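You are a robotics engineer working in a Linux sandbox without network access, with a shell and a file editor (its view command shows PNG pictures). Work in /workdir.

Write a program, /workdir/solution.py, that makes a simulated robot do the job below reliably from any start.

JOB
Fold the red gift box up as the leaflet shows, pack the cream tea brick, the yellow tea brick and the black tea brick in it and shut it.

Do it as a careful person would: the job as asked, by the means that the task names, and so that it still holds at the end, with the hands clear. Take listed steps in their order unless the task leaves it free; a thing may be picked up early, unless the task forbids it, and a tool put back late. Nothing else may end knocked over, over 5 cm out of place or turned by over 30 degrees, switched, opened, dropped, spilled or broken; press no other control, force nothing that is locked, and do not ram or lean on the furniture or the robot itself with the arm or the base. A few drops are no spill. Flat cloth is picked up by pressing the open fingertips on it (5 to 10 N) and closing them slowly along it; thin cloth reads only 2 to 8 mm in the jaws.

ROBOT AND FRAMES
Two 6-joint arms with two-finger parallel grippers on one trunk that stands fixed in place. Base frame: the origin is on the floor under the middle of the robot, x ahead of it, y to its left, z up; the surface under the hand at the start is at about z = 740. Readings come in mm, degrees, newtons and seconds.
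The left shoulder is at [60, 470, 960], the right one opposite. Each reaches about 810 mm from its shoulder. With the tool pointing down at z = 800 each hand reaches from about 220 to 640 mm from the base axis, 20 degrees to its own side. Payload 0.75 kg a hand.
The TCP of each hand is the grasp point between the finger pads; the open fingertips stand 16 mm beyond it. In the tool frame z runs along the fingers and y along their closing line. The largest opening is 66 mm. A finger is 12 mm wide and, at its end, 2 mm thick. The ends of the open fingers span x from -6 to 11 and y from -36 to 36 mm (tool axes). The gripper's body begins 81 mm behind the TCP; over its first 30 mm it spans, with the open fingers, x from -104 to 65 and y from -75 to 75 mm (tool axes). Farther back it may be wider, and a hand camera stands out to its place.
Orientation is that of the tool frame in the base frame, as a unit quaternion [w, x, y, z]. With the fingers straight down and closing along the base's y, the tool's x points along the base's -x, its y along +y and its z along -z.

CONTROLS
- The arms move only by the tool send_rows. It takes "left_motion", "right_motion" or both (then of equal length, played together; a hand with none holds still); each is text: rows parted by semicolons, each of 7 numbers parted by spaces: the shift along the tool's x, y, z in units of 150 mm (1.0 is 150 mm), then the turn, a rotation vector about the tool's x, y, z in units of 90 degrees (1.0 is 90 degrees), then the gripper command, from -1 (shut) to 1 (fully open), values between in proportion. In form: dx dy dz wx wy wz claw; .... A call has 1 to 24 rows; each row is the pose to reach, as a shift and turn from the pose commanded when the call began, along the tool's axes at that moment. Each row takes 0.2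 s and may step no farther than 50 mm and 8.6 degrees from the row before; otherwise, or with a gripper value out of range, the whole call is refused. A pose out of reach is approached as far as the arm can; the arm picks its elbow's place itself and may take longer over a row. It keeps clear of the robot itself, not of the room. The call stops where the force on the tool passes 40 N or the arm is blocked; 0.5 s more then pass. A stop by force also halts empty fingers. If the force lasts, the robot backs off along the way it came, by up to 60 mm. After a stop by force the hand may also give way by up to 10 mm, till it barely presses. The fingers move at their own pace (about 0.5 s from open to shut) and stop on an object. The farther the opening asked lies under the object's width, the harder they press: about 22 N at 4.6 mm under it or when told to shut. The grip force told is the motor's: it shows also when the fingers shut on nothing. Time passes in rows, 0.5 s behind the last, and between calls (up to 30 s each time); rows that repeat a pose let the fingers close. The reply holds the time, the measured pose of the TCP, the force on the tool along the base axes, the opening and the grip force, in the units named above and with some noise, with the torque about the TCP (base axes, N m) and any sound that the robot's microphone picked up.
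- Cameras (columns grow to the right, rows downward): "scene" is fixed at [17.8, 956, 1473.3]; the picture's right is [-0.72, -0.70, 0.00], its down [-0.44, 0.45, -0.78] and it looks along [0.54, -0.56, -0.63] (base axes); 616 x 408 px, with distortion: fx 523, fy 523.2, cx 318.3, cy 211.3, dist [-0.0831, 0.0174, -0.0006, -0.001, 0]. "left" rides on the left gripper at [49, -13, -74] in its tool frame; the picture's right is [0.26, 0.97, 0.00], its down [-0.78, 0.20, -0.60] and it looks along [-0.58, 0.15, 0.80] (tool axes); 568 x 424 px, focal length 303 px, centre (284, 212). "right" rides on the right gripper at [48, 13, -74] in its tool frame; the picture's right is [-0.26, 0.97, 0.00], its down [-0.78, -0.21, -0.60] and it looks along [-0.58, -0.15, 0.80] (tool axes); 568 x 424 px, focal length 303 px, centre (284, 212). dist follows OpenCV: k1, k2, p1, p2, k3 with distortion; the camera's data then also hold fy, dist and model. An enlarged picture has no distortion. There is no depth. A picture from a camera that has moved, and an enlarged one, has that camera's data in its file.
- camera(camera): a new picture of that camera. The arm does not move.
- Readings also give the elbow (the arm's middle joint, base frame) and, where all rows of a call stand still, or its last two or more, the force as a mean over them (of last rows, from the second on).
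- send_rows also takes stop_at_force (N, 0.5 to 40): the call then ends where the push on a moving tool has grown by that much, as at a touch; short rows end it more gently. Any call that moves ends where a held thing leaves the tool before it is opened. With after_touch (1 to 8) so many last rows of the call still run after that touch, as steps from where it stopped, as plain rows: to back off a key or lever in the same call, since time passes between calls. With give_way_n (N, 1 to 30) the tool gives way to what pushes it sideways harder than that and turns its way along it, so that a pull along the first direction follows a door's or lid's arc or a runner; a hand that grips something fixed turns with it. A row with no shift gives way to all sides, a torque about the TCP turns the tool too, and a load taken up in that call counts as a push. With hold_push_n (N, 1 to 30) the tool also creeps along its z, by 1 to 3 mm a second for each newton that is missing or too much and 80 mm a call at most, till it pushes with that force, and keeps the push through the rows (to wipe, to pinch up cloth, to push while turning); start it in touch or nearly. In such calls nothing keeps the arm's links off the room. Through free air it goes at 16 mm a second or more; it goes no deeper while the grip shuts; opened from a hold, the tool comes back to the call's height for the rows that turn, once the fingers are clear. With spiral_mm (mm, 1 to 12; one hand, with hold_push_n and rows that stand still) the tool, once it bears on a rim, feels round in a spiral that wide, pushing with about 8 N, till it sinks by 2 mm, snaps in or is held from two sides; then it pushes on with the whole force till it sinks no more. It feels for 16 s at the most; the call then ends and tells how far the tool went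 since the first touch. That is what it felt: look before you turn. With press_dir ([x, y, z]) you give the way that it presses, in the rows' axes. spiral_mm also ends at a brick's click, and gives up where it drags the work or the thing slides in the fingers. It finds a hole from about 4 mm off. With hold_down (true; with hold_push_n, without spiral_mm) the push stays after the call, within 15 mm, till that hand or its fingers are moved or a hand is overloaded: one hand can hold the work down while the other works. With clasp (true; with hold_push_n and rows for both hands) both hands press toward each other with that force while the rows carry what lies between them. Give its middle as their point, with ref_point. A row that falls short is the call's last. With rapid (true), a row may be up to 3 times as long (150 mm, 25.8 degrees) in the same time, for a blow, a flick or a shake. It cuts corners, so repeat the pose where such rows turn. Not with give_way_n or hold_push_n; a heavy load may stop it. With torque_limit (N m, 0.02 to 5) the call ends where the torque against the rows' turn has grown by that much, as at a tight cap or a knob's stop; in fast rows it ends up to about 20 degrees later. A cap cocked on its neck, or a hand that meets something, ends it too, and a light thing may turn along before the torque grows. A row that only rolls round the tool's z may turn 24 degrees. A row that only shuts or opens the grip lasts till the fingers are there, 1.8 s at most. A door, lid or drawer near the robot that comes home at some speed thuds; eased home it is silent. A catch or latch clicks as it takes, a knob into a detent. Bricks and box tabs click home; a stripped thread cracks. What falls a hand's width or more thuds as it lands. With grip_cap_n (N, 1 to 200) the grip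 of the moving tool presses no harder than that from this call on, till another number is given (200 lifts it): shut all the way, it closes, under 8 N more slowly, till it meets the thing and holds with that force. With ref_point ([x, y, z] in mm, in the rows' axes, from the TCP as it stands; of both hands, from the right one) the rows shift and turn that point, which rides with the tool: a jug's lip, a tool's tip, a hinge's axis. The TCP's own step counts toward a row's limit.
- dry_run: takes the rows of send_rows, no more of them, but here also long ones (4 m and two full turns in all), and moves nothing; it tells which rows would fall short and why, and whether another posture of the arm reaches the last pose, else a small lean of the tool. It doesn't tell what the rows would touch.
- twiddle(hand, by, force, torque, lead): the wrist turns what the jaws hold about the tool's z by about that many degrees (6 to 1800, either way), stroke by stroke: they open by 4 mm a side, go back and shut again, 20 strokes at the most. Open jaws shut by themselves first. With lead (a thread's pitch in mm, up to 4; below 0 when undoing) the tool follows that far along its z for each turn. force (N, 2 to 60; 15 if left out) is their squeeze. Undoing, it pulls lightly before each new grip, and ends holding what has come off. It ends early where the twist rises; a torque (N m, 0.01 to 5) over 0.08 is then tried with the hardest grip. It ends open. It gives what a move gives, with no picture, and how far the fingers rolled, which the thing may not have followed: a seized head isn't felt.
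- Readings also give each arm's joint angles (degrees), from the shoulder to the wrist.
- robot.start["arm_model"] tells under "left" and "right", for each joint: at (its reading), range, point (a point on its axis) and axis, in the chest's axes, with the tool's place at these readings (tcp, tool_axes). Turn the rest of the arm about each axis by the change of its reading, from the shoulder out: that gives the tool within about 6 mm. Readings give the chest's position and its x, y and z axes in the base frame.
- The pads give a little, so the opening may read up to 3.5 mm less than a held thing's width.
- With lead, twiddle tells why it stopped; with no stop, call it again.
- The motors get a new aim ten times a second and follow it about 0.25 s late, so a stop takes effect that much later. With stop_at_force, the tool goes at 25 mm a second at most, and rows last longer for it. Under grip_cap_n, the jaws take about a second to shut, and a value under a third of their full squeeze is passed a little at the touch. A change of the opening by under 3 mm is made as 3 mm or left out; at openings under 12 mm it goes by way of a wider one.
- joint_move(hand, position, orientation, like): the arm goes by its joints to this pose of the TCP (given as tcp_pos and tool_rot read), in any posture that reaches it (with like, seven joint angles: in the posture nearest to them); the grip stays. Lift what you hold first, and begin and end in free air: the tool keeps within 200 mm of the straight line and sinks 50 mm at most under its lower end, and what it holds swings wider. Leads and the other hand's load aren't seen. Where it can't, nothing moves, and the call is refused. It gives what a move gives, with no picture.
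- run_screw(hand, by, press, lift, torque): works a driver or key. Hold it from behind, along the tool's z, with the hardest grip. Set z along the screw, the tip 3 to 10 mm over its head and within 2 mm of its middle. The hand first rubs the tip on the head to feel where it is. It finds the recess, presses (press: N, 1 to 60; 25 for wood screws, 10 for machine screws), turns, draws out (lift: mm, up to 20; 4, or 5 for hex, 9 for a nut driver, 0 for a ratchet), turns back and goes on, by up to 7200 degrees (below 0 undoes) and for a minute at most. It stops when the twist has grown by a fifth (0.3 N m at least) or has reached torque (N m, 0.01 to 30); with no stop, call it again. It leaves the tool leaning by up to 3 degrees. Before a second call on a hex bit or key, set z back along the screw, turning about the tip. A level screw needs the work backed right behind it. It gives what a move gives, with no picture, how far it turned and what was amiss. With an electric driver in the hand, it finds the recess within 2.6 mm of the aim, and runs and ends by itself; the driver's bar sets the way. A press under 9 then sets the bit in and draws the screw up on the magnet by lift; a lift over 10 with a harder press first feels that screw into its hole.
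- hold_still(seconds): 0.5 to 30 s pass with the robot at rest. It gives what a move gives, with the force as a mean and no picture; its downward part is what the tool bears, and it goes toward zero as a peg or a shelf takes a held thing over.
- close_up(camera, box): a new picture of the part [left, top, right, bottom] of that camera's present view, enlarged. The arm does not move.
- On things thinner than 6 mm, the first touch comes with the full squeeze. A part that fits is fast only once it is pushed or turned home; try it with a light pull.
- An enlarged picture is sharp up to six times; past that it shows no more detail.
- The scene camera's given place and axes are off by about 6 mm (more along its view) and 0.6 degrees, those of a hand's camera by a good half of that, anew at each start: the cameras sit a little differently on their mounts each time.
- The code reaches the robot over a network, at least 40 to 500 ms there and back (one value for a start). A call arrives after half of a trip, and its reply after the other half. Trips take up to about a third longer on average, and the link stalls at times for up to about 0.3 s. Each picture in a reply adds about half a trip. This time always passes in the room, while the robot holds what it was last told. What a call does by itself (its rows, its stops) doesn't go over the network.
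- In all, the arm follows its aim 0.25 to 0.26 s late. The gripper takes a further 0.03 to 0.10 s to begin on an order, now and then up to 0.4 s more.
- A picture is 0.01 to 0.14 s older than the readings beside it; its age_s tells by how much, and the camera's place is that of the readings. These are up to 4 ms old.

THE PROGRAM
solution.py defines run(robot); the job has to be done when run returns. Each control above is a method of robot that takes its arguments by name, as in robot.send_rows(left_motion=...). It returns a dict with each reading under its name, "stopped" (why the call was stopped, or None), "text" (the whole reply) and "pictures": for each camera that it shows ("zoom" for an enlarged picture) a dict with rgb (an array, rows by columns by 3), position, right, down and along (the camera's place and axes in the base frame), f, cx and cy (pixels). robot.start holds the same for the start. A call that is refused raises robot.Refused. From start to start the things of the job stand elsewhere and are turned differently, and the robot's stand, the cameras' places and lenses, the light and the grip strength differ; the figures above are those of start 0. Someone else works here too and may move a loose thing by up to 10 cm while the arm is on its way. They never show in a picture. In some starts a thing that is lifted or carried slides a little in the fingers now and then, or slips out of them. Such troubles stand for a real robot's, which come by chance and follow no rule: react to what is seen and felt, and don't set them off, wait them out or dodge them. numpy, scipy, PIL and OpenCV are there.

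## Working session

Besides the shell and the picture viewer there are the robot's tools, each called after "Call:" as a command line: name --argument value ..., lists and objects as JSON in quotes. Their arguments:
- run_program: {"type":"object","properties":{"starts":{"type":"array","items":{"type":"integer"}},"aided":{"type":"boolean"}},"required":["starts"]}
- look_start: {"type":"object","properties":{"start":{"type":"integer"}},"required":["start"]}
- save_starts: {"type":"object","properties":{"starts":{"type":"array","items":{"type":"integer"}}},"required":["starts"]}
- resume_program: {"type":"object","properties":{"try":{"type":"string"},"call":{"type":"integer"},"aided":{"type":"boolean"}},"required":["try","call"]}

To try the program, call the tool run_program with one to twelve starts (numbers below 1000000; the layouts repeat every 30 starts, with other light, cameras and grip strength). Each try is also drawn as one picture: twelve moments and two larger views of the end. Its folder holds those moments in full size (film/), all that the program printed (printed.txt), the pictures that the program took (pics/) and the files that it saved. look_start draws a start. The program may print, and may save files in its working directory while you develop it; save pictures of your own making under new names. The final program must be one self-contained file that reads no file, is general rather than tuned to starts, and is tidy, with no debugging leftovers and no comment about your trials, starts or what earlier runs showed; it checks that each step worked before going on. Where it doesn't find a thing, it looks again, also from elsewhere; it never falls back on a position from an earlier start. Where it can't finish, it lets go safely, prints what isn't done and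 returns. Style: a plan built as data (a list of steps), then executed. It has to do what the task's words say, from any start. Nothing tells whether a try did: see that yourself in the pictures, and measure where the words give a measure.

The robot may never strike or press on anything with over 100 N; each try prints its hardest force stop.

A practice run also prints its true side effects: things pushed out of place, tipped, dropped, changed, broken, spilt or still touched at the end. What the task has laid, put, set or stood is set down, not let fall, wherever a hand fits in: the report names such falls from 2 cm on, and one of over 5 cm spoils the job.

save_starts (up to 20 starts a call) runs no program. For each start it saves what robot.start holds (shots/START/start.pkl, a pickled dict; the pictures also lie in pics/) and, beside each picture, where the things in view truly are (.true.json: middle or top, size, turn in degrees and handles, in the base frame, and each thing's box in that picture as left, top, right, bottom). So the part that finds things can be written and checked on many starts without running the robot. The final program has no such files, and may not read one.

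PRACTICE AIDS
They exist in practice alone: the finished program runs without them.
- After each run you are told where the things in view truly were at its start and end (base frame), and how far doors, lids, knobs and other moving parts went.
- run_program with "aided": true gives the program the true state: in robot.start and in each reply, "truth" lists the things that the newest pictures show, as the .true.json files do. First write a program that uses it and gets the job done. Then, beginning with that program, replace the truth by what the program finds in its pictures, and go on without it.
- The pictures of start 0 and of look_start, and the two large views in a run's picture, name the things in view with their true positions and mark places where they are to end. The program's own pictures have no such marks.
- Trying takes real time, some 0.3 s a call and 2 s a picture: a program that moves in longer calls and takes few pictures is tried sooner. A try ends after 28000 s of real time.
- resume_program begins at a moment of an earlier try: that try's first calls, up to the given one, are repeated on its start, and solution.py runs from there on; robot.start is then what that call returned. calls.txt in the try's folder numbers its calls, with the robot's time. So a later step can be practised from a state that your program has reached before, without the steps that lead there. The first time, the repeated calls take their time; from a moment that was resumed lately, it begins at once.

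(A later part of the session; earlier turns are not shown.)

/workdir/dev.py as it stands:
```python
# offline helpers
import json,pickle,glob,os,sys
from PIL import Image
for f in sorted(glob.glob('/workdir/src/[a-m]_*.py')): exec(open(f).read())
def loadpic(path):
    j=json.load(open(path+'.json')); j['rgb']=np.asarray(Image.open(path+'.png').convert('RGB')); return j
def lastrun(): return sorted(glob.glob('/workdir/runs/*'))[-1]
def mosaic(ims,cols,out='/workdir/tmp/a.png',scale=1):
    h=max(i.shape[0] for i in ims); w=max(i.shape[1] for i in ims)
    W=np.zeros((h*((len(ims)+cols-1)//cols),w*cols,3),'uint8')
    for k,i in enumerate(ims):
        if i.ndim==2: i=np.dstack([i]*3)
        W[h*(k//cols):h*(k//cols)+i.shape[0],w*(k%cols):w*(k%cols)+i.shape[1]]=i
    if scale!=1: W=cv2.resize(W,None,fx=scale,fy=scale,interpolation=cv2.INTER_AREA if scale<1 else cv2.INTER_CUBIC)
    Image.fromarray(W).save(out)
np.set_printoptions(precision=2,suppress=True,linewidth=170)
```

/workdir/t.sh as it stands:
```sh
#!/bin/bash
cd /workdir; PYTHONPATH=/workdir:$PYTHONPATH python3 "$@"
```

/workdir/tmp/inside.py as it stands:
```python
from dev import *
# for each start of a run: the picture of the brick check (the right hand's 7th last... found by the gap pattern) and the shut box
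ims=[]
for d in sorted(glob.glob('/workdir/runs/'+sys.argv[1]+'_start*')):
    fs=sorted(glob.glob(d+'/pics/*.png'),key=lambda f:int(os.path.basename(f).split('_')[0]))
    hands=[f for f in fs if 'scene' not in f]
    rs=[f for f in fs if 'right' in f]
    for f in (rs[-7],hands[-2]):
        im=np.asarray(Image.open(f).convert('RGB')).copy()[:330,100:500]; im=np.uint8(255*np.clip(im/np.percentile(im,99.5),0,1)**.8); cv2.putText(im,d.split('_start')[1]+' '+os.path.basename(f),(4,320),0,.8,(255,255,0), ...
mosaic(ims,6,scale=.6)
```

View /workdir/runs/121_start40/film.png

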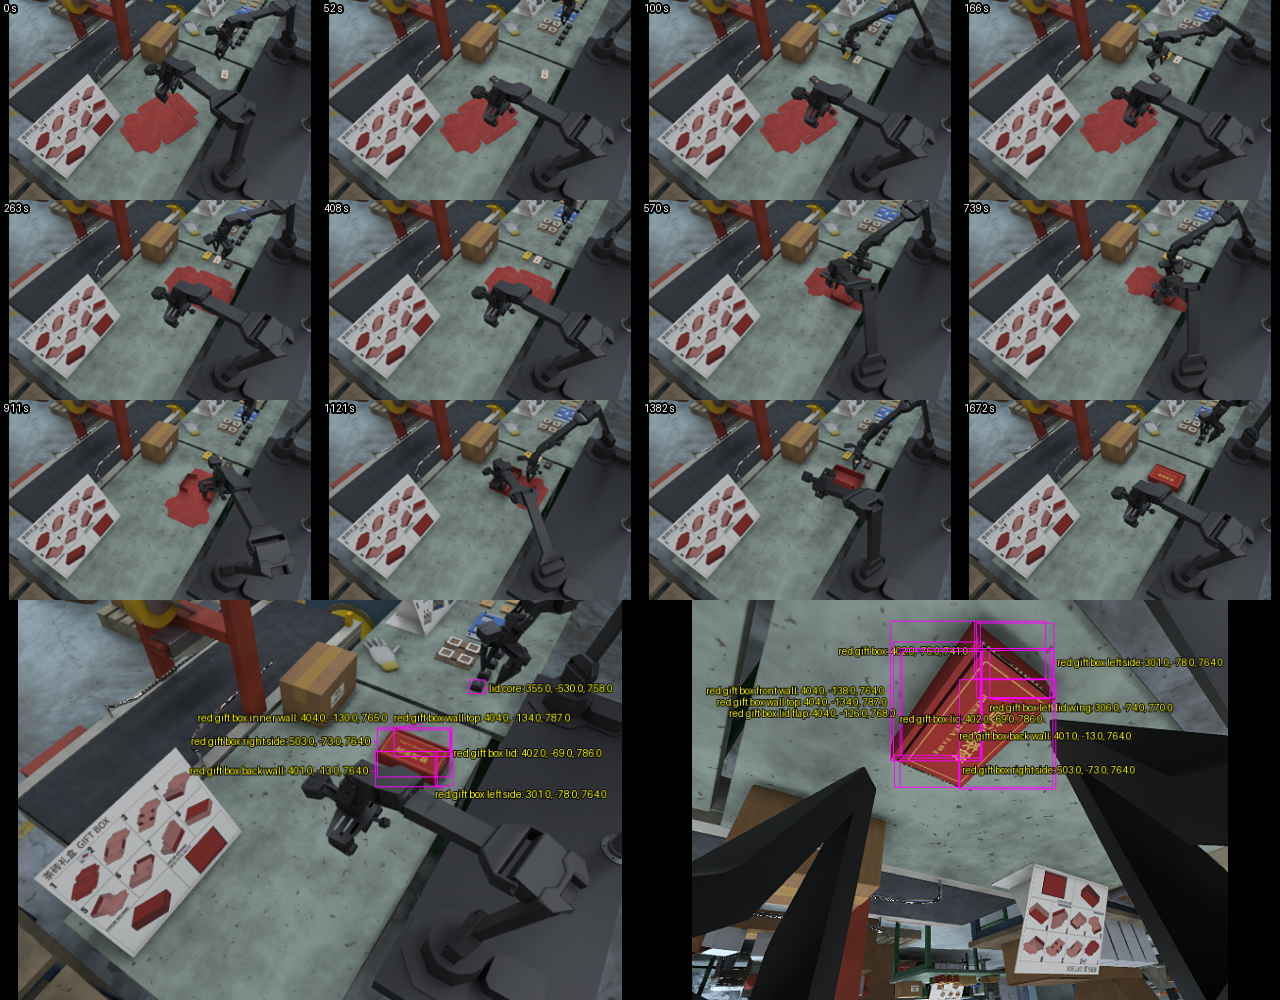

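Call:
run_program --starts '[37,75,77,50,51,52,83,55,56,118]'

```text
start 37: the program ran to its end; ended at 1609 s after 990 calls; force stops 0; side effects: none; picture: runs/122_start37/film.png
truly, at the start (base frame, mm): red gift box middle [448.0, 174.0, 741.0], turned 41.0 degrees; tea brick middle [308.0, -1.0, 749.0], turned 122.0 degrees; red gift box inside top [447.0, 175.0, 743.0], turned 41.0 degrees; tea brick middle [486.0, -309.0, 749.0], turned 35.0 degrees; tea brick middle [477.0, -77.0, 749.0], turned -100.0 degrees; red gift box back wall middle [392.0, 237.0, 741.0], turned to -0.0 degrees (shut 90.0, open 0.0); red gift box left back ear middle [299.0, 155.0, 741.0], turned to 0.0 degrees (shut 90.0, open 0.0); red gift box left side middle [354.0, 92.0, 741.0], turned to 0.0 degrees (shut 90.0, open 0.0); red gift box lid middle [341.0, 297.0, 741.0], turned to -0.0 degrees (shut 90.0, open 0.0); red gift box left lid wing middle [253.0, 224.0, 741.0], turned to 0.0 degrees (shut 90.0, open 0.0); red gift box front wall middle [503.0, 110.0, 741.0], turned to -0.0 degrees (shut 90.0, open 0.0); red gift box left front ear middle [411.0, 27.0, 741.0], turned to -0.0 degrees (shut 90.0, open 0.0); red gift box right back ear middle [486.0, 318.0, 741.0], turned to 0.0 degrees (shut 90.0, open 0.0); red gift box lid flap middle [292.0, 353.0, 741.0], turned to 0.0 degrees (shut 90.0, open 0.0); red gift box wall top middle [520.0, 91.0, 741.0], turned to -0.0 degrees (shut 90.0, open 0.0); red gift box right side middle [541.0, 255.0, 741.0], turned to 0.0 degrees (shut 90.0, open 0.0)
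truly, at the end (base frame, mm): red gift box middle [400.0, -72.0, 741.0], turned 4.0 degrees; red gift box wall top middle [404.0, -130.0, 787.0], turned to 89.9 degrees (shut 90.0, open 0.0); red gift box left lid wing middle [302.0, -74.0, 770.0], turned to 89.0 degrees (shut 90.0, open 0.0); red gift box left side middle [298.0, -79.0, 764.0], turned to 90.1 degrees (shut 90.0, open 0.0); red gift box lid flap middle [403.0, -122.0, 768.0], turned to 86.6 degrees (shut 90.0, open 0.0); red gift box front wall middle [404.0, -133.0, 764.0], turned to 89.3 degrees (shut 90.0, open 0.0); red gift box inner wall middle [404.0, -126.0, 764.0], turned to 89.2 degrees (shut 90.0, open 0.0); red gift box lid middle [399.0, -64.0, 786.0], turned to 92.9 degrees (shut 90.0, open 0.0); red gift box back wall middle [395.0, -9.0, 764.0], turned to 87.2 degrees (shut 90.0, open 0.0); red gift box right side middle [500.0, -64.0, 764.0], turned to 91.1 degrees (shut 90.0, open 0.0)
truly, parts that move: red gift box back wall turns from 90 (shut) to 0 (open) degrees: -0 at the start, -1.9 to 90.7 on the way, 87.2 at the end; red gift box left back ear turns from 90 (shut) to 0 (open) degrees: 0 at the start, -70.7 to 172 on the way, 89.4 at the end; red gift box left side turns from 90 (shut) to 0 (open) degrees: 0 at the start, -1.9 to 158.7 on the way, 90.1 at the end; red gift box lid turns from 90 (shut) to 0 (open) degrees: -0 at the start, -0 to 92.9 on the way, 92.9 at the end; red gift box left lid wing turns from 90 (shut) to 0 (open) degrees: 0 at the start, 0 to 172 on the way, 89 at the end; red gift box front wall turns from 90 (shut) to 0 (open) degrees: -0 at the start, -0 to 90.6 on the way, 89.3 at the end; red gift box left front ear turns from 90 (shut) to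 0 (open) degrees: -0 at the start, -70.8 to 136.3 on the way, 89.6 at the end; red gift box right back ear turns from 90 (shut) to 0 (open) degrees: 0 at the start, -69.9 to 172 on the way, 89.4 at the end
The box is folded, packed and shut.

start 75: the program ran to its end; ended at 397 s after 261 calls; force stops 0; side effects: none; picture: runs/122_start75/film.png
truly, at the start (base frame, mm): red gift box middle [490.0, 232.0, 741.0], turned 3.0 degrees; tea brick middle [452.0, -171.0, 749.0], turned 63.0 degrees; red gift box inside top [490.0, 233.0, 743.0], turned 3.0 degrees; tea brick middle [274.0, 18.0, 749.0], turned -127.0 degrees; tea brick middle [379.0, -55.0, 749.0], turned 67.0 degrees; red gift box left side middle [366.0, 226.0, 741.0], turned to 0.0 degrees (shut 90.0, open 0.0); red gift box left back ear middle [362.0, 309.0, 741.0], turned to 0.0 degrees (shut 90.0, open 0.0); red gift box left front ear middle [370.0, 139.0, 741.0], turned to -0.0 degrees (shut 90.0, open 0.0); red gift box back wall middle [486.0, 316.0, 741.0], turned to -0.0 degrees (shut 90.0, open 0.0); red gift box front wall middle [494.0, 147.0, 741.0], turned to -0.0 degrees (shut 90.0, open 0.0); red gift box left lid wing middle [369.0, 392.0, 741.0], turned to 0.0 degrees (shut 90.0, open 0.0); red gift box wall top middle [495.0, 122.0, 741.0], turned to -0.0 degrees (shut 90.0, open 0.0); red gift box inner wall middle [496.0, 96.0, 741.0], turned to -0.0 degrees (shut 90.0, open 0.0); red gift box lid middle [482.0, 395.0, 741.0], turned to -0.0 degrees (shut 90.0, open 0.0); red gift box right side middle [614.0, 237.0, 741.0], turned to 0.0 degrees (shut 90.0, open 0.0); red gift box right back ear middle [610.0, 321.0, 741.0], turned to 0.0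 degrees (shut 90.0, open 0.0)
truly, at the end (base frame, mm): red gift box middle [513.0, 224.0, 742.0], turned 3.0 degrees; tea brick middle [490.0, -280.0, 749.0], turned 0.0 degrees; red gift box inside top [513.0, 225.0, 743.0], turned 3.0 degrees; tea brick middle [331.0, -280.0, 749.0], turned -180.0 degrees; tea brick middle [411.0, -283.0, 749.0], turned -1.0 degrees; red gift box left back ear middle [385.0, 300.0, 741.0], turned to -0.0 degrees (shut 90.0, open 0.0); red gift box left lid wing middle [390.0, 383.0, 742.0], turned to 0.0 degrees (shut 90.0, open 0.0); red gift box left side middle [389.0, 217.0, 742.0], turned to -0.0 degrees (shut 90.0, open 0.0); red gift box back wall middle [508.0, 308.0, 742.0], turned to 0.0 degrees (shut 90.0, open 0.0); red gift box lid middle [504.0, 387.0, 741.0], turned to 0.0 degrees (shut 90.0, open 0.0); red gift box left front ear middle [394.0, 130.0, 742.0], turned to 0.0 degrees (shut 90.0, open 0.0); lid core middle [305.0, -530.0, 758.0], turned -84.0 degrees; red gift box lid flap middle [499.0, 461.0, 741.0], turned to 0.0 degrees (shut 90.0, open 0.0); red gift box front wall middle [518.0, 140.0, 742.0], turned to -0.0 degrees (shut 90.0, open 0.0); red gift box wall top middle [519.0, 114.0, 741.0], turned to 0.0 degrees (shut 90.0, open 0.0); lid core middle [305.0, -610.0, 758.0], turned -88.0 degrees
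truly, parts that move: red gift box left side turns from 90 (shut) to 0 (open) degrees: 0 at the start, 0 to 0.1 on the way, -0 at the end; red gift box left back ear turns from 90 (shut) to 0 (open) degrees: 0 at the start, 0 to 0 on the way, -0 at the end; red gift box left front ear turns from 90 (shut) to 0 (open) degrees: -0 at the start, -0 to -0 on the way, 0 at the end; red gift box back wall turns from 90 (shut) to 0 (open) degrees: -0 at the start, -0 to -0 on the way, 0 at the end; red gift box front wall turns from 90 (shut) to 0 (open) degrees: -0 at the start, -0 to -0 on the way, -0 at the end; red gift box left lid wing turns from 90 (shut) to 0 (open) degrees: 0 at the start, 0 to 0 on the way, 0 at the end; red gift box wall top turns from 90 (shut) to 0 (open) degrees: -0 at the start, -0 to -0 on the way, 0 at the end; red gift box inner wall turns from 90 (shut) to 0 (open) degrees: -0 at the start, -0 to -0 on the way, 0 at the end
calibrate the arms at the work place: the left hand does not hold what it should (opening 2 mm)
calibrate the arms at the work place: the left hand does not hold what it should (opening 2 mm)
calibrate the arms at the work place: the left hand does not hold what it should (opening 2 mm)
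calibrate the arms at the work place: the left hand does not hold what it should (opening 4 mm)
calibrate the arms at the work place: the left hand does not hold what it should (opening 10 mm)
calibrate the arms at the work place: the left hand does not hold what it should (opening 11 mm)
Not done: calibrate the arms at the work place; start the left side; start the right side; fold the left side up; fold the right side up; turn the left front ear in; turn the left back ear in; square the left back ear; turn the right front ear in; turn the right back ear in; square the right back ear; start the front wall; bend the inner wall; lock the front wall; start the lid; fold the left wing up; fold the right wing up; fold the flap up; raise the back wall; pack the cream brick; pack the yellow brick; pack the black brick; check the bricks; tuck the lid in; press the lid flush

start 77: the program ran to its end; ended at 1601 s after 1009 calls; force stops 0; side effects: none; picture: runs/122_start77/film.png
truly, at the start (base frame, mm): red gift box middle [406.0, 301.0, 741.0], turned -121.0 degrees; tea brick middle [254.0, -66.0, 749.0], turned -157.0 degrees; red gift box inside top [407.0, 300.0, 743.0], turned -121.0 degrees; tea brick middle [465.0, -62.0, 749.0], turned 56.0 degrees; tea brick middle [318.0, 75.0, 749.0], turned 172.0 degrees; red gift box left side middle [470.0, 407.0, 741.0], turned to 0.0 degrees (shut 90.0, open 0.0); red gift box left back ear middle [542.0, 364.0, 741.0], turned to 0.0 degrees (shut 90.0, open 0.0); red gift box left front ear middle [396.0, 452.0, 741.0], turned to -0.0 degrees (shut 90.0, open 0.0); red gift box back wall middle [478.0, 257.0, 741.0], turned to -0.0 degrees (shut 90.0, open 0.0); red gift box front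 wall middle [334.0, 345.0, 741.0], turned to -0.0 degrees (shut 90.0, open 0.0); red gift box right back ear middle [413.0, 152.0, 741.0], turned to 0.0 degrees (shut 90.0, open 0.0); red gift box wall top middle [312.0, 358.0, 741.0], turned to -0.0 degrees (shut 90.0, open 0.0); red gift box right lid wing middle [488.0, 118.0, 741.0], turned to 0.0 degrees (shut 90.0, open 0.0); red gift box left lid wing middle [606.0, 312.0, 741.0], turned to 0.0 degrees (shut 90.0, open 0.0); red gift box inner wall middle [290.0, 372.0, 741.0], turned to -0.0 degrees (shut 90.0, open 0.0); red gift box lid middle [545.0, 216.0, 741.0], turned to -0.0 degrees (shut 90.0, open 0.0)
truly, at the end (base frame, mm): red gift box middle [403.0, -75.0, 741.0], turned 1.0 degrees; red gift box wall top middle [404.0, -133.0, 787.0], turned to 88.6 degrees (shut 90.0, open 0.0); red gift box left lid wing middle [305.0, -72.0, 770.0], turned to 88.4 degrees (shut 90.0, open 0.0); red gift box left side middle [302.0, -76.0, 764.0], turned to 91.4 degrees (shut 90.0, open 0.0); red gift box lid flap middle [404.0, -125.0, 768.0], turned to 86.4 degrees (shut 90.0, open 0.0); red gift box front wall middle [404.0, -136.0, 764.0], turned to 89.3 degrees (shut 90.0, open 0.0); red gift box inner wall middle [404.0, -129.0, 765.0], turned to 90.5 degrees (shut 90.0, open 0.0); red gift box lid middle [403.0, -67.0, 786.0], turned to 93.1 degrees (shut 90.0, open 0.0); red gift box back wall middle [402.0, -12.0, 764.0], turned to 87.2 degrees (shut 90.0, open 0.0); red gift box right side middle [504.0, -73.0, 764.0], turned to 91.6 degrees (shut 90.0, open 0.0); lid core middle [305.0, -530.0, 758.0], turned -84.0 degrees
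truly, parts that move: red gift box left side turns from 90 (shut) to 0 (open) degrees: 0 at the start, -1.1 to 158.8 on the way, 91.4 at the end; red gift box left back ear turns from 90 (shut) to 0 (open) degrees: 0 at the start, -71.3 to 172 on the way, 89.7 at the end; red gift box left front ear turns from 90 (shut) to 0 (open) degrees: -0 at the start, -71.3 to 135.8 on the way, 89.6 at the end; red gift box back wall turns from 90 (shut) to 0 (open) degrees: -0 at the start, -2.3 to 90.6 on the way, 87.2 at the end; red gift box front wall turns from 90 (shut) to 0 (open) degrees: -0 at the start, -0 to 90.6 on the way, 89.3 at the end; red gift box right back ear turns from 90 (shut) to 0 (open) degrees: 0 at the start, -58.9 to 172 on the way, 89.5 at the end; red gift box wall top turns from 90 (shut) to 0 (open) degrees: -0 at the start, -0 to 99.1 on the way, 88.6 at the end; red gift box right lid wing turns from 90 (shut) to 0 (open) degrees: 0 at the start, 0 to 172 on the way, 91.8 at the end
The box is folded, packed and shut.

start 50: the program ran to its end; ended at 1552 s after 1009 calls; force stops 0; side effects: none; picture: runs/122_start50/film.png
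truly, at the start (base frame, mm): red gift box middle [442.0, 213.0, 741.0], turned -76.0 degrees; tea brick middle [473.0, -125.0, 749.0], turned 6.0 degrees; red gift box inside top [444.0, 214.0, 743.0], turned -76.0 degrees; tea brick middle [388.0, -179.0, 749.0], turned -164.0 degrees; tea brick middle [567.0, -118.0, 749.0], turned 17.0 degrees; red gift box inner wall middle [311.0, 179.0, 741.0], turned to -0.0 degrees (shut 90.0, open 0.0); red gift box wall top middle [336.0, 186.0, 741.0], turned to -0.0 degrees (shut 90.0, open 0.0); red gift box front wall middle [361.0, 192.0, 741.0], turned to -0.0 degrees (shut 90.0, open 0.0); red gift box right front ear middle [389.0, 71.0, 741.0], turned to -0.0 degrees (shut 90.0, open 0.0); red gift box right side middle [473.0, 93.0, 741.0], turned to 0.0 degrees (shut 90.0, open 0.0); red gift box left front ear middle [327.0, 312.0, 741.0], turned to -0.0 degrees (shut 90.0, open 0.0); red gift box left side middle [411.0, 333.0, 741.0], turned to 0.0 degrees (shut 90.0, open 0.0); red gift box back wall middle [524.0, 234.0, 741.0], turned to -0.0 degrees (shut 90.0, open 0.0); red gift box right back ear middle [554.0, 114.0, 741.0], turned to 0.0 degrees (shut 90.0, open 0.0); red gift box left back ear middle [493.0, 354.0, 741.0], turned to 0.0 degrees (shut 90.0, open 0.0); red gift box lid middle [600.0, 254.0, 741.0], turned to -0.0 degrees (shut 90.0, open 0.0)
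truly, at the end (base frame, mm): red gift box middle [399.0, -71.0, 741.0], turned 1.0 degrees; red gift box wall top middle [400.0, -129.0, 786.0], turned to 91.6 degrees (shut 90.0, open 0.0); red gift box left lid wing middle [303.0, -69.0, 770.0], turned to 92.3 degrees (shut 90.0, open 0.0); red gift box left side middle [297.0, -73.0, 764.0], turned to 89.8 degrees (shut 90.0, open 0.0); red gift box lid flap middle [400.0, -121.0, 768.0], turned to 86.5 degrees (shut 90.0, open 0.0); red gift box front wall middle [401.0, -133.0, 764.0], turned to 89.3 degrees (shut 90.0, open 0.0); red gift box inner wall middle [400.0, -126.0, 764.0], turned to 87.5 degrees (shut 90.0, open 0.0); red gift box lid middle [399.0, -64.0, 786.0], turned to 93.0 degrees (shut 90.0, open 0.0); red gift box back wall middle [397.0, -8.0, 764.0], turned to 87.2 degrees (shut 90.0, open 0.0); red gift box right side middle [500.0, -68.0, 764.0], turned to 91.6 degrees (shut 90.0, open 0.0)
truly, parts that move: red gift box inner wall turns from 90 (shut) to 0 (open) degrees: -0 at the start, -0 to 109.8 on the way, 87.5 at the end; red gift box wall top turns from 90 (shut) to 0 (open) degrees: -0 at the start, -0 to 98.8 on the way, 91.6 at the end; red gift box front wall turns from 90 (shut) to 0 (open) degrees: -0 at the start, -0 to 91.1 on the way, 89.3 at the end; red gift box right front ear turns from 90 (shut) to 0 (open) degrees: -0 at the start, -64.3 to 136.5 on the way, 89.6 at the end; red gift box right side turns from 90 (shut) to 0 (open) degrees: 0 at the start, -0.5 to 156.8 on the way, 91.6 at the end; red gift box left front ear turns from 90 (shut) to 0 (open) degrees: -0 at the start, -62.9 to 136 on the way, 89.6 at the end; red gift box left side turns from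 90 (shut) to 0 (open) degrees: 0 at the start, -2.3 to 156.6 on the way, 89.8 at the end; red gift box back wall turns from 90 (shut) to 0 (open) degrees: -0 at the start, -1.4 to 90.8 on the way, 87.2 at the end
The box is folded, packed and shut.

start 51: the program ran to its end; ended at 1894 s after 1045 calls; force stops 0; side effects: none; picture: runs/122_start51/film.png
truly, at the start (base frame, mm): red gift box middle [374.0, 186.0, 741.0], turned -10.0 degrees; tea brick middle [493.0, -176.0, 749.0], turned -2.0 degrees; red gift box inside top [375.0, 188.0, 743.0], turned -10.0 degrees; tea brick middle [249.0, -62.0, 749.0], turned -91.0 degrees; tea brick middle [433.0, -79.0, 749.0], turned 2.0 degrees; red gift box front wall middle [359.0, 103.0, 741.0], turned to -0.0 degrees (shut 90.0, open 0.0); red gift box back wall middle [390.0, 269.0, 741.0], turned to -0.0 degrees (shut 90.0, open 0.0); red gift box wall top middle [354.0, 78.0, 741.0], turned to -0.0 degrees (shut 90.0, open 0.0); red gift box right side middle [497.0, 164.0, 741.0], turned to 0.0 degrees (shut 90.0, open 0.0); red gift box inner wall middle [350.0, 53.0, 741.0], turned to -0.0 degrees (shut 90.0, open 0.0); red gift box left side middle [252.0, 209.0, 741.0], turned to 0.0 degrees (shut 90.0, open 0.0); red gift box right front ear middle [481.0, 78.0, 741.0], turned to -0.0 degrees (shut 90.0, open 0.0); red gift box right back ear middle [511.0, 246.0, 741.0], turned to 0.0 degrees (shut 90.0, open 0.0); red gift box left front ear middle [237.0, 123.0, 741.0], turned to -0.0 degrees (shut 90.0, open 0.0); red gift box left back ear middle [268.0, 291.0, 741.0], turned to 0.0 degrees (shut 90.0, open 0.0); red gift box lid middle [404.0, 347.0, 741.0],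 turned to -0.0 degrees (shut 90.0, open 0.0)
truly, at the end (base frame, mm): red gift box middle [402.0, -82.0, 741.0], turned 1.0 degrees; red gift box wall top middle [403.0, -141.0, 787.0], turned to 89.8 degrees (shut 90.0, open 0.0); red gift box left lid wing middle [306.0, -79.0, 769.0], turned to 93.1 degrees (shut 90.0, open 0.0); red gift box left side middle [301.0, -84.0, 764.0], turned to 90.6 degrees (shut 90.0, open 0.0); red gift box lid flap middle [403.0, -132.0, 767.0], turned to 86.2 degrees (shut 90.0, open 0.0); red gift box front wall middle [403.0, -144.0, 764.0], turned to 89.3 degrees (shut 90.0, open 0.0); red gift box inner wall middle [403.0, -137.0, 764.0], turned to 89.3 degrees (shut 90.0, open 0.0); red gift box lid middle [402.0, -75.0, 786.0], turned to 93.3 degrees (shut 90.0, open 0.0); red gift box back wall middle [401.0, -19.0, 764.0], turned to 87.2 degrees (shut 90.0, open 0.0); red gift box right side middle [503.0, -80.0, 764.0], turned to 91.2 degrees (shut 90.0, open 0.0); leaflet middle [716.0, 475.0, 873.0], turned -83.0 degrees
truly, parts that move: red gift box front wall turns from 90 (shut) to 0 (open) degrees: -0 at the start, -0 to 90.6 on the way, 89.3 at the end; red gift box back wall turns from 90 (shut) to 0 (open) degrees: -0 at the start, -2.9 to 90.8 on the way, 87.2 at the end; red gift box wall top turns from 90 (shut) to 0 (open) degrees: -0 at the start, -0 to 98.7 on the way, 89.8 at the end; red gift box right side turns from 90 (shut) to 0 (open) degrees: 0 at the start, -0.8 to 158 on the way, 91.2 at the end; red gift box inner wall turns from 90 (shut) to 0 (open) degrees: -0 at the start, -0 to 109.6 on the way, 89.3 at the end; red gift box left side turns from 90 (shut) to 0 (open) degrees: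 0 at the start, -1.8 to 159.3 on the way, 90.6 at the end; red gift box right front ear turns from 90 (shut) to 0 (open) degrees: -0 at the start, -68.6 to 135.7 on the way, 89.6 at the end; red gift box right back ear turns from 90 (shut) to 0 (open) degrees: 0 at the start, -68.5 to 172 on the way, 89.4 at the end
The box is folded, packed and shut.

start 52: the program ran to its end; ended at 1656 s after 992 calls; force stops 0; side effects: none; picture: runs/122_start52/film.png
truly, at the start (base frame, mm): red gift box middle [422.0, 182.0, 741.0], turned -21.0 degrees; tea brick middle [403.0, -114.0, 749.0], turned 37.0 degrees; red gift box inside top [422.0, 184.0, 743.0], turned -21.0 degrees; tea brick middle [255.0, -137.0, 749.0], turned -111.0 degrees; tea brick middle [545.0, -61.0, 749.0], turned -109.0 degrees; red gift box left side middle [305.0, 226.0, 741.0], turned to 0.0 degrees (shut 90.0, open 0.0); red gift box left back ear middle [335.0, 304.0, 741.0], turned to 0.0 degrees (shut 90.0, open 0.0); red gift box back wall middle [451.0, 261.0, 741.0], turned to -0.0 degrees (shut 90.0, open 0.0); red gift box left front ear middle [275.0, 145.0, 741.0], turned to -0.0 degrees (shut 90.0, open 0.0); red gift box front wall middle [392.0, 104.0, 741.0], turned to -0.0 degrees (shut 90.0, open 0.0); red gift box wall top middle [383.0, 79.0, 741.0], turned to -0.0 degrees (shut 90.0, open 0.0); red gift box inner wall middle [374.0, 55.0, 741.0], turned to -0.0 degrees (shut 90.0, open 0.0); red gift box left lid wing middle [373.0, 378.0, 741.0], turned to 0.0 degrees (shut 90.0, open 0.0); red gift box lid middle [479.0, 335.0, 741.0], turned to -0.0 degrees (shut 90.0, open 0.0); red gift box right side middle [538.0, 139.0, 741.0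], turned to 0.0 degrees (shut 90.0, open 0.0); red gift box right back ear middle [567.0, 217.0, 741.0], turned to 0.0 degrees (shut 90.0, open 0.0)
truly, at the end (base frame, mm): red gift box middle [392.0, -76.0, 741.0], turned -1.0 degrees; red gift box inside top [392.0, -74.0, 743.0], turned -1.0 degrees; red gift box wall top middle [391.0, -134.0, 787.0], turned to 88.5 degrees (shut 90.0, open 0.0); red gift box left lid wing middle [294.0, -70.0, 770.0], turned to 88.8 degrees (shut 90.0, open 0.0); red gift box left side middle [290.0, -74.0, 764.0], turned to 90.4 degrees (shut 90.0, open 0.0); red gift box lid flap middle [391.0, -126.0, 768.0], turned to 86.4 degrees (shut 90.0, open 0.0); red gift box front wall middle [391.0, -138.0, 764.0], turned to 89.3 degrees (shut 90.0, open 0.0); red gift box inner wall middle [391.0, -130.0, 765.0], turned to 90.6 degrees (shut 90.0, open 0.0); red gift box lid middle [392.0, -69.0, 786.0], turned to 93.1 degrees (shut 90.0, open 0.0); red gift box back wall middle [393.0, -13.0, 764.0], turned to 87.2 degrees (shut 90.0, open 0.0); red gift box right side middle [493.0, -77.0, 764.0], turned to 90.9 degrees (shut 90.0, open 0.0); leaflet middle [730.0, 504.0, 873.0], turned -89.0 degrees
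truly, parts that move: red gift box left side turns from 90 (shut) to 0 (open) degrees: 0 at the start, -1.8 to 156.9 on the way, 90.4 at the end; red gift box left back ear turns from 90 (shut) to 0 (open) degrees: 0 at the start, -62.1 to 172 on the way, 89.4 at the end; red gift box back wall turns from 90 (shut) to 0 (open) degrees: -0 at the start, -1.6 to 91 on the way, 87.2 at the end; red gift box left front ear turns from 90 (shut) to 0 (open) degrees: -0 at the start, -62.1 to 136.2 on the way, 89.6 at the end; red gift box front wall turns from 90 (shut) to 0 (open) degrees: -0 at the start, -0 to 90.6 on the way, 89.3 at the end; red gift box wall top turns from 90 (shut) to 0 (open) degrees: -0 at the start, -0 to 98.8 on the way, 88.5 at the end; red gift box inner wall turns from 90 (shut) to 0 (open) degrees: -0 at the start, -0 to 110 on the way, 90.6 at the end; red gift box left lid wing turns from 90 (shut) to 0 (open) degrees: 0 at the start, 0 to 172 on the way, 88.8 at the end
The box is folded, packed and shut.

start 83: the program ran to its end; ended at 1870 s after 1120 calls; force stops 0; side effects: none; picture: runs/122_start83/film.png
truly, at the start (base frame, mm): red gift box middle [358.0, 207.0, 741.0], turned -119.0 degrees; tea brick middle [258.0, -114.0, 749.0], turned 5.0 degrees; red gift box inside top [360.0, 206.0, 743.0], turned -119.0 degrees; tea brick middle [436.0, -95.0, 749.0], turned -9.0 degrees; tea brick middle [349.0, -39.0, 749.0], turned 77.0 degrees; red gift box left side middle [418.0, 316.0, 741.0], turned to 0.0 degrees (shut 90.0, open 0.0); red gift box left front ear middle [342.0, 358.0, 741.0], turned to -0.0 degrees (shut 90.0, open 0.0); red gift box left back ear middle [491.0, 276.0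, 741.0], turned to 0.0 degrees (shut 90.0, open 0.0); red gift box front wall middle [285.0, 248.0, 741.0], turned to -0.0 degrees (shut 90.0, open 0.0); red gift box wall top middle [262.0, 260.0, 741.0], turned to -0.0 degrees (shut 90.0, open 0.0); red gift box back wall middle [432.0, 167.0, 741.0], turned to -0.0 degrees (shut 90.0, open 0.0); red gift box right back ear middle [372.0, 58.0, 741.0], turned to 0.0 degrees (shut 90.0, open 0.0); red gift box right lid wing middle [449.0, 28.0, 741.0], turned to 0.0 degrees (shut 90.0, open 0.0); red gift box inner wall middle [240.0, 272.0, 741.0], turned to -0.0 degrees (shut 90.0, open 0.0); red gift box left lid wing middle [559.0, 227.0, 741.0], turned to 0.0 degrees (shut 90.0, open 0.0); red gift box right side middle [299.0, 98.0, 741.0], turned to 0.0 degrees (shut 90.0, open 0.0)
truly, at the end (base frame, mm): red gift box middle [401.0, -75.0, 741.0], turned 2.0 degrees; red gift box wall top middle [402.0, -134.0, 787.0], turned to 89.0 degrees (shut 90.0, open 0.0); red gift box left lid wing middle [303.0, -74.0, 770.0], turned to 89.1 degrees (shut 90.0, open 0.0); red gift box left side middle [300.0, -78.0, 764.0], turned to 91.4 degrees (shut 90.0, open 0.0); red gift box lid flap middle [402.0, -126.0, 768.0], turned to 86.5 degrees (shut 90.0, open 0.0); red gift box front wall middle [402.0, -137.0, 764.0], turned to 89.3 degrees (shut 90.0, open 0.0); red gift box inner wall middle [402.0, -130.0, 765.0], turned to 90.1 degrees (shut 90.0, open 0.0); red gift box lid middle [400.0, -68.0, 786.0], turned to 93.0 degrees (shut 90.0, open 0.0); red gift box back wall middle [399.0, -13.0, 764.0], turned to 87.2 degrees (shut 90.0, open 0.0); red gift box right side middle [501.0, -72.0, 764.0],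 turned to 91.7 degrees (shut 90.0, open 0.0); leaflet middle [673.0, 514.0, 873.0], turned -77.0 degrees
truly, parts that move: red gift box left side turns from 90 (shut) to 0 (open) degrees: 0 at the start, -0.4 to 158 on the way, 91.4 at the end; red gift box left front ear turns from 90 (shut) to 0 (open) degrees: -0 at the start, -68.5 to 136.6 on the way, 89.6 at the end; red gift box left back ear turns from 90 (shut) to 0 (open) degrees: 0 at the start, -68.5 to 172 on the way, 89.4 at the end; red gift box front wall turns from 90 (shut) to 0 (open) degrees: -0 at the start, -0 to 91.1 on the way, 89.3 at the end; red gift box wall top turns from 90 (shut) to 0 (open) degrees: -0 at the start, -0 to 99 on the way, 89 at the end; red gift box back wall turns from 90 (shut) to 0 (open) degrees: -0 at the start, -1.6 to 90.7 on the way, 87.2 at the end; red gift box right back ear turns from 90 (shut) to 0 (open) degrees: 0 at the start, -69.4 to 172 on the way, 89.5 at the end; red gift box right lid wing turns from 90 (shut) to 0 (open) degrees: 0 at the start, 0 to 172 on the way, 88.9 at the end
The box is folded, packed and shut.

start 55: the program ran to its end; ended at 1525 s after 867 calls; force stops 0; side effects: none; picture: runs/122_start55/film.png
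truly, at the start (base frame, mm): red gift box middle [328.0, 130.0, 741.0], turned -111.0 degrees; tea brick middle [369.0, -88.0, 749.0], turned 145.0 degrees; red gift box inside top [330.0, 129.0, 743.0], turned -111.0 degrees; tea brick middle [454.0, -207.0, 749.0], turned -6.0 degrees; tea brick middle [579.0, -27.0, 749.0], turned 153.0 degrees; red gift box right lid wing middle [442.0, -36.0, 741.0], turned to 0.0 degrees (shut 90.0, open 0.0); red gift box right back ear middle [361.0, -16.0, 741.0], turned to 0.0 degrees (shut 90.0, open 0.0); red gift box left side middle [373.0, 246.0, 741.0], turned to 0.0 degrees (shut 90.0, open 0.0); red gift box right side middle [283.0, 14.0, 741.0], turned to 0.0 degrees (shut 90.0, open 0.0); red gift box left back ear middle [451.0, 215.0, 741.0], turned to 0.0 degrees (shut 90.0, open 0.0); red gift box left front ear middle [292.0, 277.0, 741.0], turned to -0.0 degrees (shut 90.0, open 0.0); red gift box front wall middle [249.0, 161.0, 741.0], turned to -0.0 degrees (shut 90.0, open 0.0); red gift box back wall middle [407.0, 100.0, 741.0], turned to -0.0 degrees (shut 90.0, open 0.0); red gift box wall top middle [225.0, 170.0, 741.0], turned to -0.0 degrees (shut 90.0, open 0.0); red gift box lid middle [480.0, 71.0, 741.0], turned to -0.0 degrees (shut 90.0, open 0.0); red gift box inner wall middle [202.0, 179.0, 741.0], turned to -0.0 degrees (shut 90.0, open 0.0)
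truly, at the end (base frame, mm): red gift box middle [402.0, 32.0, 742.0], turned 0.0 degrees; tea brick middle [412.0, -275.0, 749.0], turned 180.0 degrees; red gift box inside top [402.0, 34.0, 743.0], turned 0.0 degrees; tea brick middle [332.0, -275.0, 749.0], turned 0.0 degrees; tea brick middle [492.0, -276.0, 749.0], turned 179.0 degrees; red gift box wall top middle [402.0, -26.0, 787.0], turned to 83.8 degrees (shut 90.0, open 0.0); red gift box inner wall middle [402.0, -23.0, 765.0], turned to 95.2 degrees (shut 90.0, open 0.0); red gift box front wall middle [402.0, -30.0, 764.0], turned to 89.4 degrees (shut 90.0, open 0.0); red gift box left side middle [300.0, 33.0, 764.0], turned to 89.7 degrees (shut 90.0, open 0.0); red gift box left front ear middle [329.0, -26.0, 764.0], turned to 89.6 degrees (shut 90.0, open 0.0); red gift box left back ear middle [326.0, 90.0, 764.0], turned to 91.8 degrees (shut 90.0, open 0.0); red gift box right side middle [504.0, 32.0, 764.0], turned to 89.6 degrees (shut 90.0, open 0.0); red gift box right back ear middle [479.0, 85.0, 764.0], turned to 100.5 degrees (shut 90.0, open 0.0); red gift box back wall middle [402.0, 116.0, 742.0], turned to -0.0 degrees (shut 90.0, open 0.0); red gift box left lid wing middle [289.0, 199.0, 742.0], turned to 0.4 degrees (shut 90.0, open 0.0); red gift box lid middle [403.0, 195.0, 742.0], turned to 0.1 degrees (shut 90.0, open 0.0)
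truly, parts that move: red gift box right lid wing turns from 90 (shut) to 0 (open) degrees: 0 at the start, 0 to 0.4 on the way, 0.3 at the end; red gift box right back ear turns from 90 (shut) to 0 (open) degrees: 0 at the start, -68.3 to 172 on the way, 100.5 at the end; red gift box left side turns from 90 (shut) to 0 (open) degrees: 0 at the start, -1.6 to 159.4 on the way, 89.7 at the end; red gift box right side turns from 90 (shut) to 0 (open) degrees: 0 at the start, -0.4 to 157.9 on the way, 89.6 at the end; red gift box left back ear turns from 90 (shut) to 0 (open) degrees: 0 at the start, -72.8 to 172 on the way, 91.8 at the end; red gift box left front ear turns from 90 (shut) to 0 (open) degrees: -0 at the start, -72.9 to 135.5 on the way, 89.6 at the end; red gift box front wall turns from 90 (shut) to 0 (open) degrees: -0 at the start, -0 to 90.6 on the way, 89.4 at the end; red gift box back wall turns from 90 (shut) to 0 (open) degrees: -0 at the start, -0.5 to 2.2 on the way, -0 at the end
lock the front wall: a hand fell short of its pose
lock the front wall: a hand fell short of its pose
lock the front wall: a hand fell short of its pose
lock the front wall: a hand fell short of its pose
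lock the front wall: a hand fell short of its pose
lock the front wall: a hand fell short of its pose
Not done: lock the front wall; start the lid; fold the left wing up; fold the right wing up; fold the flap up; raise the back wall; pack the cream brick; pack the yellow brick; pack the black brick; check the bricks; tuck the lid in; press the lid flush

start 56: the program ran to its end; ended at 1597 s after 969 calls; force stops 0; side effects: none; picture: runs/122_start56/film.png
truly, at the start (base frame, mm): red gift box middle [286.0, 126.0, 741.0], turned -99.0 degrees; tea brick middle [282.0, -67.0, 749.0], turned -17.0 degrees; red gift box inside top [288.0, 126.0, 743.0], turned -99.0 degrees; tea brick middle [506.0, -162.0, 749.0], turned 112.0 degrees; tea brick middle [302.0, -162.0, 749.0], turned 64.0 degrees; red gift box back wall middle [370.0, 114.0, 741.0], turned to -0.0 degrees (shut 90.0, open 0.0); red gift box left side middle [305.0, 249.0, 741.0], turned to 0.0 degrees (shut 90.0, open 0.0); red gift box front wall middle [203.0, 139.0, 741.0], turned to -0.0 degrees (shut 90.0, open 0.0); red gift box left back ear middle [388.0, 236.0, 741.0], turned to 0.0 degrees (shut 90.0, open 0.0); red gift box lid middle [448.0, 102.0, 741.0], turned to -0.0 degrees (shut 90.0, open 0.0); red gift box right side middle [267.0, 4.0, 741.0], turned to 0.0 degrees (shut 90.0, open 0.0); red gift box right back ear middle [350.0, -9.0, 741.0], turned to 0.0 degrees (shut 90.0, open 0.0); red gift box left front ear middle [219.0, 262.0, 741.0], turned to -0.0 degrees (shut 90.0, open 0.0); red gift box left lid wing middle [468.0, 213.0, 741.0], turned to 0.0 degrees (shut 90.0, open 0.0); red gift box right lid wing middle [433.0, -11.0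, 741.0], turned to 0.0 degrees (shut 90.0, open 0.0); red gift box lid flap middle [521.0, 90.0, 741.0], turned to 0.0 degrees (shut 90.0, open 0.0)
truly, at the end (base frame, mm): red gift box middle [399.0, -76.0, 741.0], turned 2.0 degrees; red gift box wall top middle [401.0, -134.0, 787.0], turned to 87.9 degrees (shut 90.0, open 0.0); red gift box left lid wing middle [301.0, -75.0, 770.0], turned to 88.4 degrees (shut 90.0, open 0.0); red gift box left side middle [297.0, -79.0, 764.0], turned to 89.6 degrees (shut 90.0, open 0.0); red gift box lid flap middle [401.0, -126.0, 767.0], turned to 86.3 degrees (shut 90.0, open 0.0); red gift box front wall middle [401.0, -137.0, 764.0], turned to 89.3 degrees (shut 90.0, open 0.0); red gift box inner wall middle [401.0, -130.0, 765.0], turned to 91.2 degrees (shut 90.0, open 0.0); red gift box lid middle [399.0, -68.0, 786.0], turned to 93.2 degrees (shut 90.0, open 0.0); red gift box back wall middle [396.0, -13.0, 764.0], turned to 87.2 degrees (shut 90.0, open 0.0); leaflet middle [642.0, 492.0, 873.0], turned -95.0 degrees; red gift box right side middle [500.0, -72.0, 764.0], turned to 90.3 degrees (shut 90.0, open 0.0)
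truly, parts that move: red gift box back wall turns from 90 (shut) to 0 (open) degrees: -0 at the start, -1.2 to 91 on the way, 87.2 at the end; red gift box left side turns from 90 (shut) to 0 (open) degrees: 0 at the start, -0.5 to 158.2 on the way, 89.6 at the end; red gift box front wall turns from 90 (shut) to 0 (open) degrees: -0 at the start, -0 to 90.6 on the way, 89.3 at the end; red gift box left back ear turns from 90 (shut) to 0 (open) degrees: 0 at the start, -69.2 to 172 on the way, 89.4 at the end; red gift box lid turns from 90 (shut) to 0 (open) degrees: -0 at the start, -0 to 93.2 on the way, 93.2 at the end; red gift box right side turns from 90 (shut) to 0 (open) degrees: 0 at the start, -0.6 to 159 on the way, 90.3 at the end; red gift box right back ear turns from 90 (shut) to 0 (open) degrees: 0 at the start, -71.8 to 172 on the way, 89.4 at the end; red gift box left front ear turns from 90 (shut) to 0 (open) degrees: -0 at the start, -69.2 to 136 on the way, 89.6 at the end
The box is folded, packed and shut.

start 118: the program ran to its end; ended at 2075 s after 1036 calls; force stops 0; side effects: none; picture: runs/122_start118/film.png
truly, at the start (base frame, mm): red gift box middle [270.0, 237.0, 741.0], turned 33.0 degrees; tea brick middle [400.0, -55.0, 749.0], turned -90.0 degrees; red gift box inside top [269.0, 239.0, 743.0], turned 33.0 degrees; tea brick middle [227.0, -18.0, 749.0], turned -88.0 degrees; tea brick middle [318.0, -238.0, 749.0], turned 137.0 degrees; red gift box right side middle [375.0, 304.0, 741.0], turned to 0.0 degrees (shut 90.0, open 0.0); red gift box front wall middle [316.0, 166.0, 741.0], turned to -0.0 degrees (shut 90.0, open 0.0); red gift box right front ear middle [422.0, 231.0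, 741.0], turned to -0.0 degrees (shut 90.0, open 0.0); red gift box wall top middle [330.0, 144.0, 741.0], turned to -0.0 degrees (shut 90.0, open 0.0); red gift box inner wall middle [344.0, 123.0, 741.0], turned to -0.0 degrees (shut 90.0, open 0.0); red gift box right back ear middle [329.0, 375.0, 741.0], turned to 0.0 degrees (shut 90.0, open 0.0); red gift box back wall middle [225.0, 308.0, 741.0], turned to -0.0 degrees (shut 90.0, open 0.0); red gift box left front ear middle [213.0, 97.0, 741.0], turned to -0.0 degrees (shut 90.0, open 0.0); red gift box left side middle [166.0, 170.0, 741.0], turned to 0.0 degrees (shut 90.0, open 0.0); red gift box right lid wing middle [276.0, 438.0, 741.0], turned to 0.0 degrees (shut 90.0, open 0.0); red gift box lid middle [182.0, 374.0, 741.0], turned to -0.0 degrees (shut 90.0, open 0.0)
truly, at the end (base frame, mm): red gift box middle [401.0, -76.0, 741.0], turned 0.0 degrees; red gift box inside top [401.0, -74.0, 743.0], turned 0.0 degrees; red gift box wall top middle [402.0, -135.0, 787.0], turned to 88.9 degrees (shut 90.0, open 0.0); red gift box left lid wing middle [305.0, -72.0, 770.0], turned to 94.0 degrees (shut 90.0, open 0.0); red gift box left side middle [300.0, -77.0, 764.0], turned to 90.1 degrees (shut 90.0, open 0.0); red gift box lid flap middle [402.0, -126.0, 768.0], turned to 86.4 degrees (shut 90.0, open 0.0); red gift box front wall middle [402.0, -138.0, 764.0], turned to 89.3 degrees (shut 90.0, open 0.0); red gift box inner wall middle [402.0, -131.0, 765.0], turned to 90.2 degrees (shut 90.0, open 0.0); red gift box lid middle [401.0, -69.0, 786.0], turned to 93.1 degrees (shut 90.0, open 0.0); leaflet middle [606.0, 491.0, 873.0], turned -88.0 degrees; red gift box back wall middle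 [401.0, -13.0, 764.0], turned to 87.2 degrees (shut 90.0, open 0.0); red gift box right side middle [502.0, -75.0, 764.0], turned to 91.3 degrees (shut 90.0, open 0.0)
truly, parts that move: red gift box right side turns from 90 (shut) to 0 (open) degrees: 0 at the start, -2.6 to 158.4 on the way, 91.3 at the end; red gift box front wall turns from 90 (shut) to 0 (open) degrees: -0 at the start, -0 to 90.6 on the way, 89.3 at the end; red gift box right front ear turns from 90 (shut) to 0 (open) degrees: -0 at the start, -69.7 to 136.4 on the way, 89.6 at the end; red gift box wall top turns from 90 (shut) to 0 (open) degrees: -0 at the start, -0 to 98.4 on the way, 88.9 at the end; red gift box inner wall turns from 90 (shut) to 0 (open) degrees: -0 at the start, -0 to 109.6 on the way, 90.2 at the end; red gift box right back ear turns from 90 (shut) to 0 (open) degrees: 0 at the start, -69.6 to 172 on the way, 89.4 at the end; red gift box back wall turns from 90 (shut) to 0 (open) degrees: -0 at the start, -1.5 to 90.8 on the way, 87.2 at the end; red gift box left front ear turns from 90 (shut) to 0 (open) degrees: -0 at the start, -66.5 to 135.5 on the way, 89.6 at the end
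The box is folded, packed and shut.
```

```bash
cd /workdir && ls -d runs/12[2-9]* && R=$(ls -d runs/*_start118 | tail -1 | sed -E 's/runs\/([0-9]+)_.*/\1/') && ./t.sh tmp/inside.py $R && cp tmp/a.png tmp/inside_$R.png
```

```text
runs/122_start118
runs/122_start37
runs/122_start50
runs/122_start51
runs/122_start52
runs/122_start55
runs/122_start56
runs/122_start75
runs/122_start77
runs/122_start83
```

```bash
cd /workdir; ls tmp/inside_122.png; ls runs/122_start75/pics | tail -22; tail -60 runs/122_start55/calls.txt | awk '{printf "%s:%s ", $1, $4}'; cat tmp/m1.py
```

```text
tmp/inside_122.png
226_left.json
226_left.png
242_left.json
242_left.png
245_left.json
245_left.png
250_right.json
250_right.png
253_right.json
253_right.png
257_left.json
257_left.png
273_left.json
273_left.png
277_left.json
277_left.png
281_right.json
281_right.png
284_right.json
284_right.png
288_left.json
288_left.png
808:send_rows 809:send_rows 810:send_rows 811:send_rows 812:send_rows 813:camera 814:send_rows 815:send_rows 816:send_rows 817:send_rows 818:camera 819:send_rows 820:send_rows 821:send_rows 822:send_rows 823:send_rows 824:joint_move 825:joint_move 826:send_rows 827:send_rows 828:send_rows 829:send_rows 830:send_rows 831:send_rows 832:dry_run 833:send_rows 834:camera 835:dry_run 836:send_rows 837:camera 838:send_rows 839:dry_run 840:send_rows 841:camera 842:dry_run 843:send_rows 844:camera 845:send_rows 846:send_rows 847:send_rows 848:send_rows 849:send_rows 850:camera 851:send_rows 852:send_rows 853:send_rows 854:send_rows 855:camera 856:send_rows 857:send_rows 858:send_rows 859:send_rows 860:send_rows 861:joint_move 862:joint_move 863:send_rows 864:send_rows 865:send_rows 866:send_rows 867:send_rows from dev import *
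d=sorted(glob.glob('/workdir/runs/'+sys.argv[1].replace('.','_start')+'*'))[0]
ims=[]
for n in sys.argv[2:]:
    for f in sorted(glob.glob(d+'/pics/%s_*.png'%n)):
        im=np.asarray(Image.open(f).convert('RGB')).copy(); cv2.putText(im,os.path.basename(f),(4,18),0,.6,(255,255,0),2); ims.append(im)
mosaic(ims,min(len(ims),2 if len(ims)<5 else 3),scale=1 if len(ims)<5 else .8)
```

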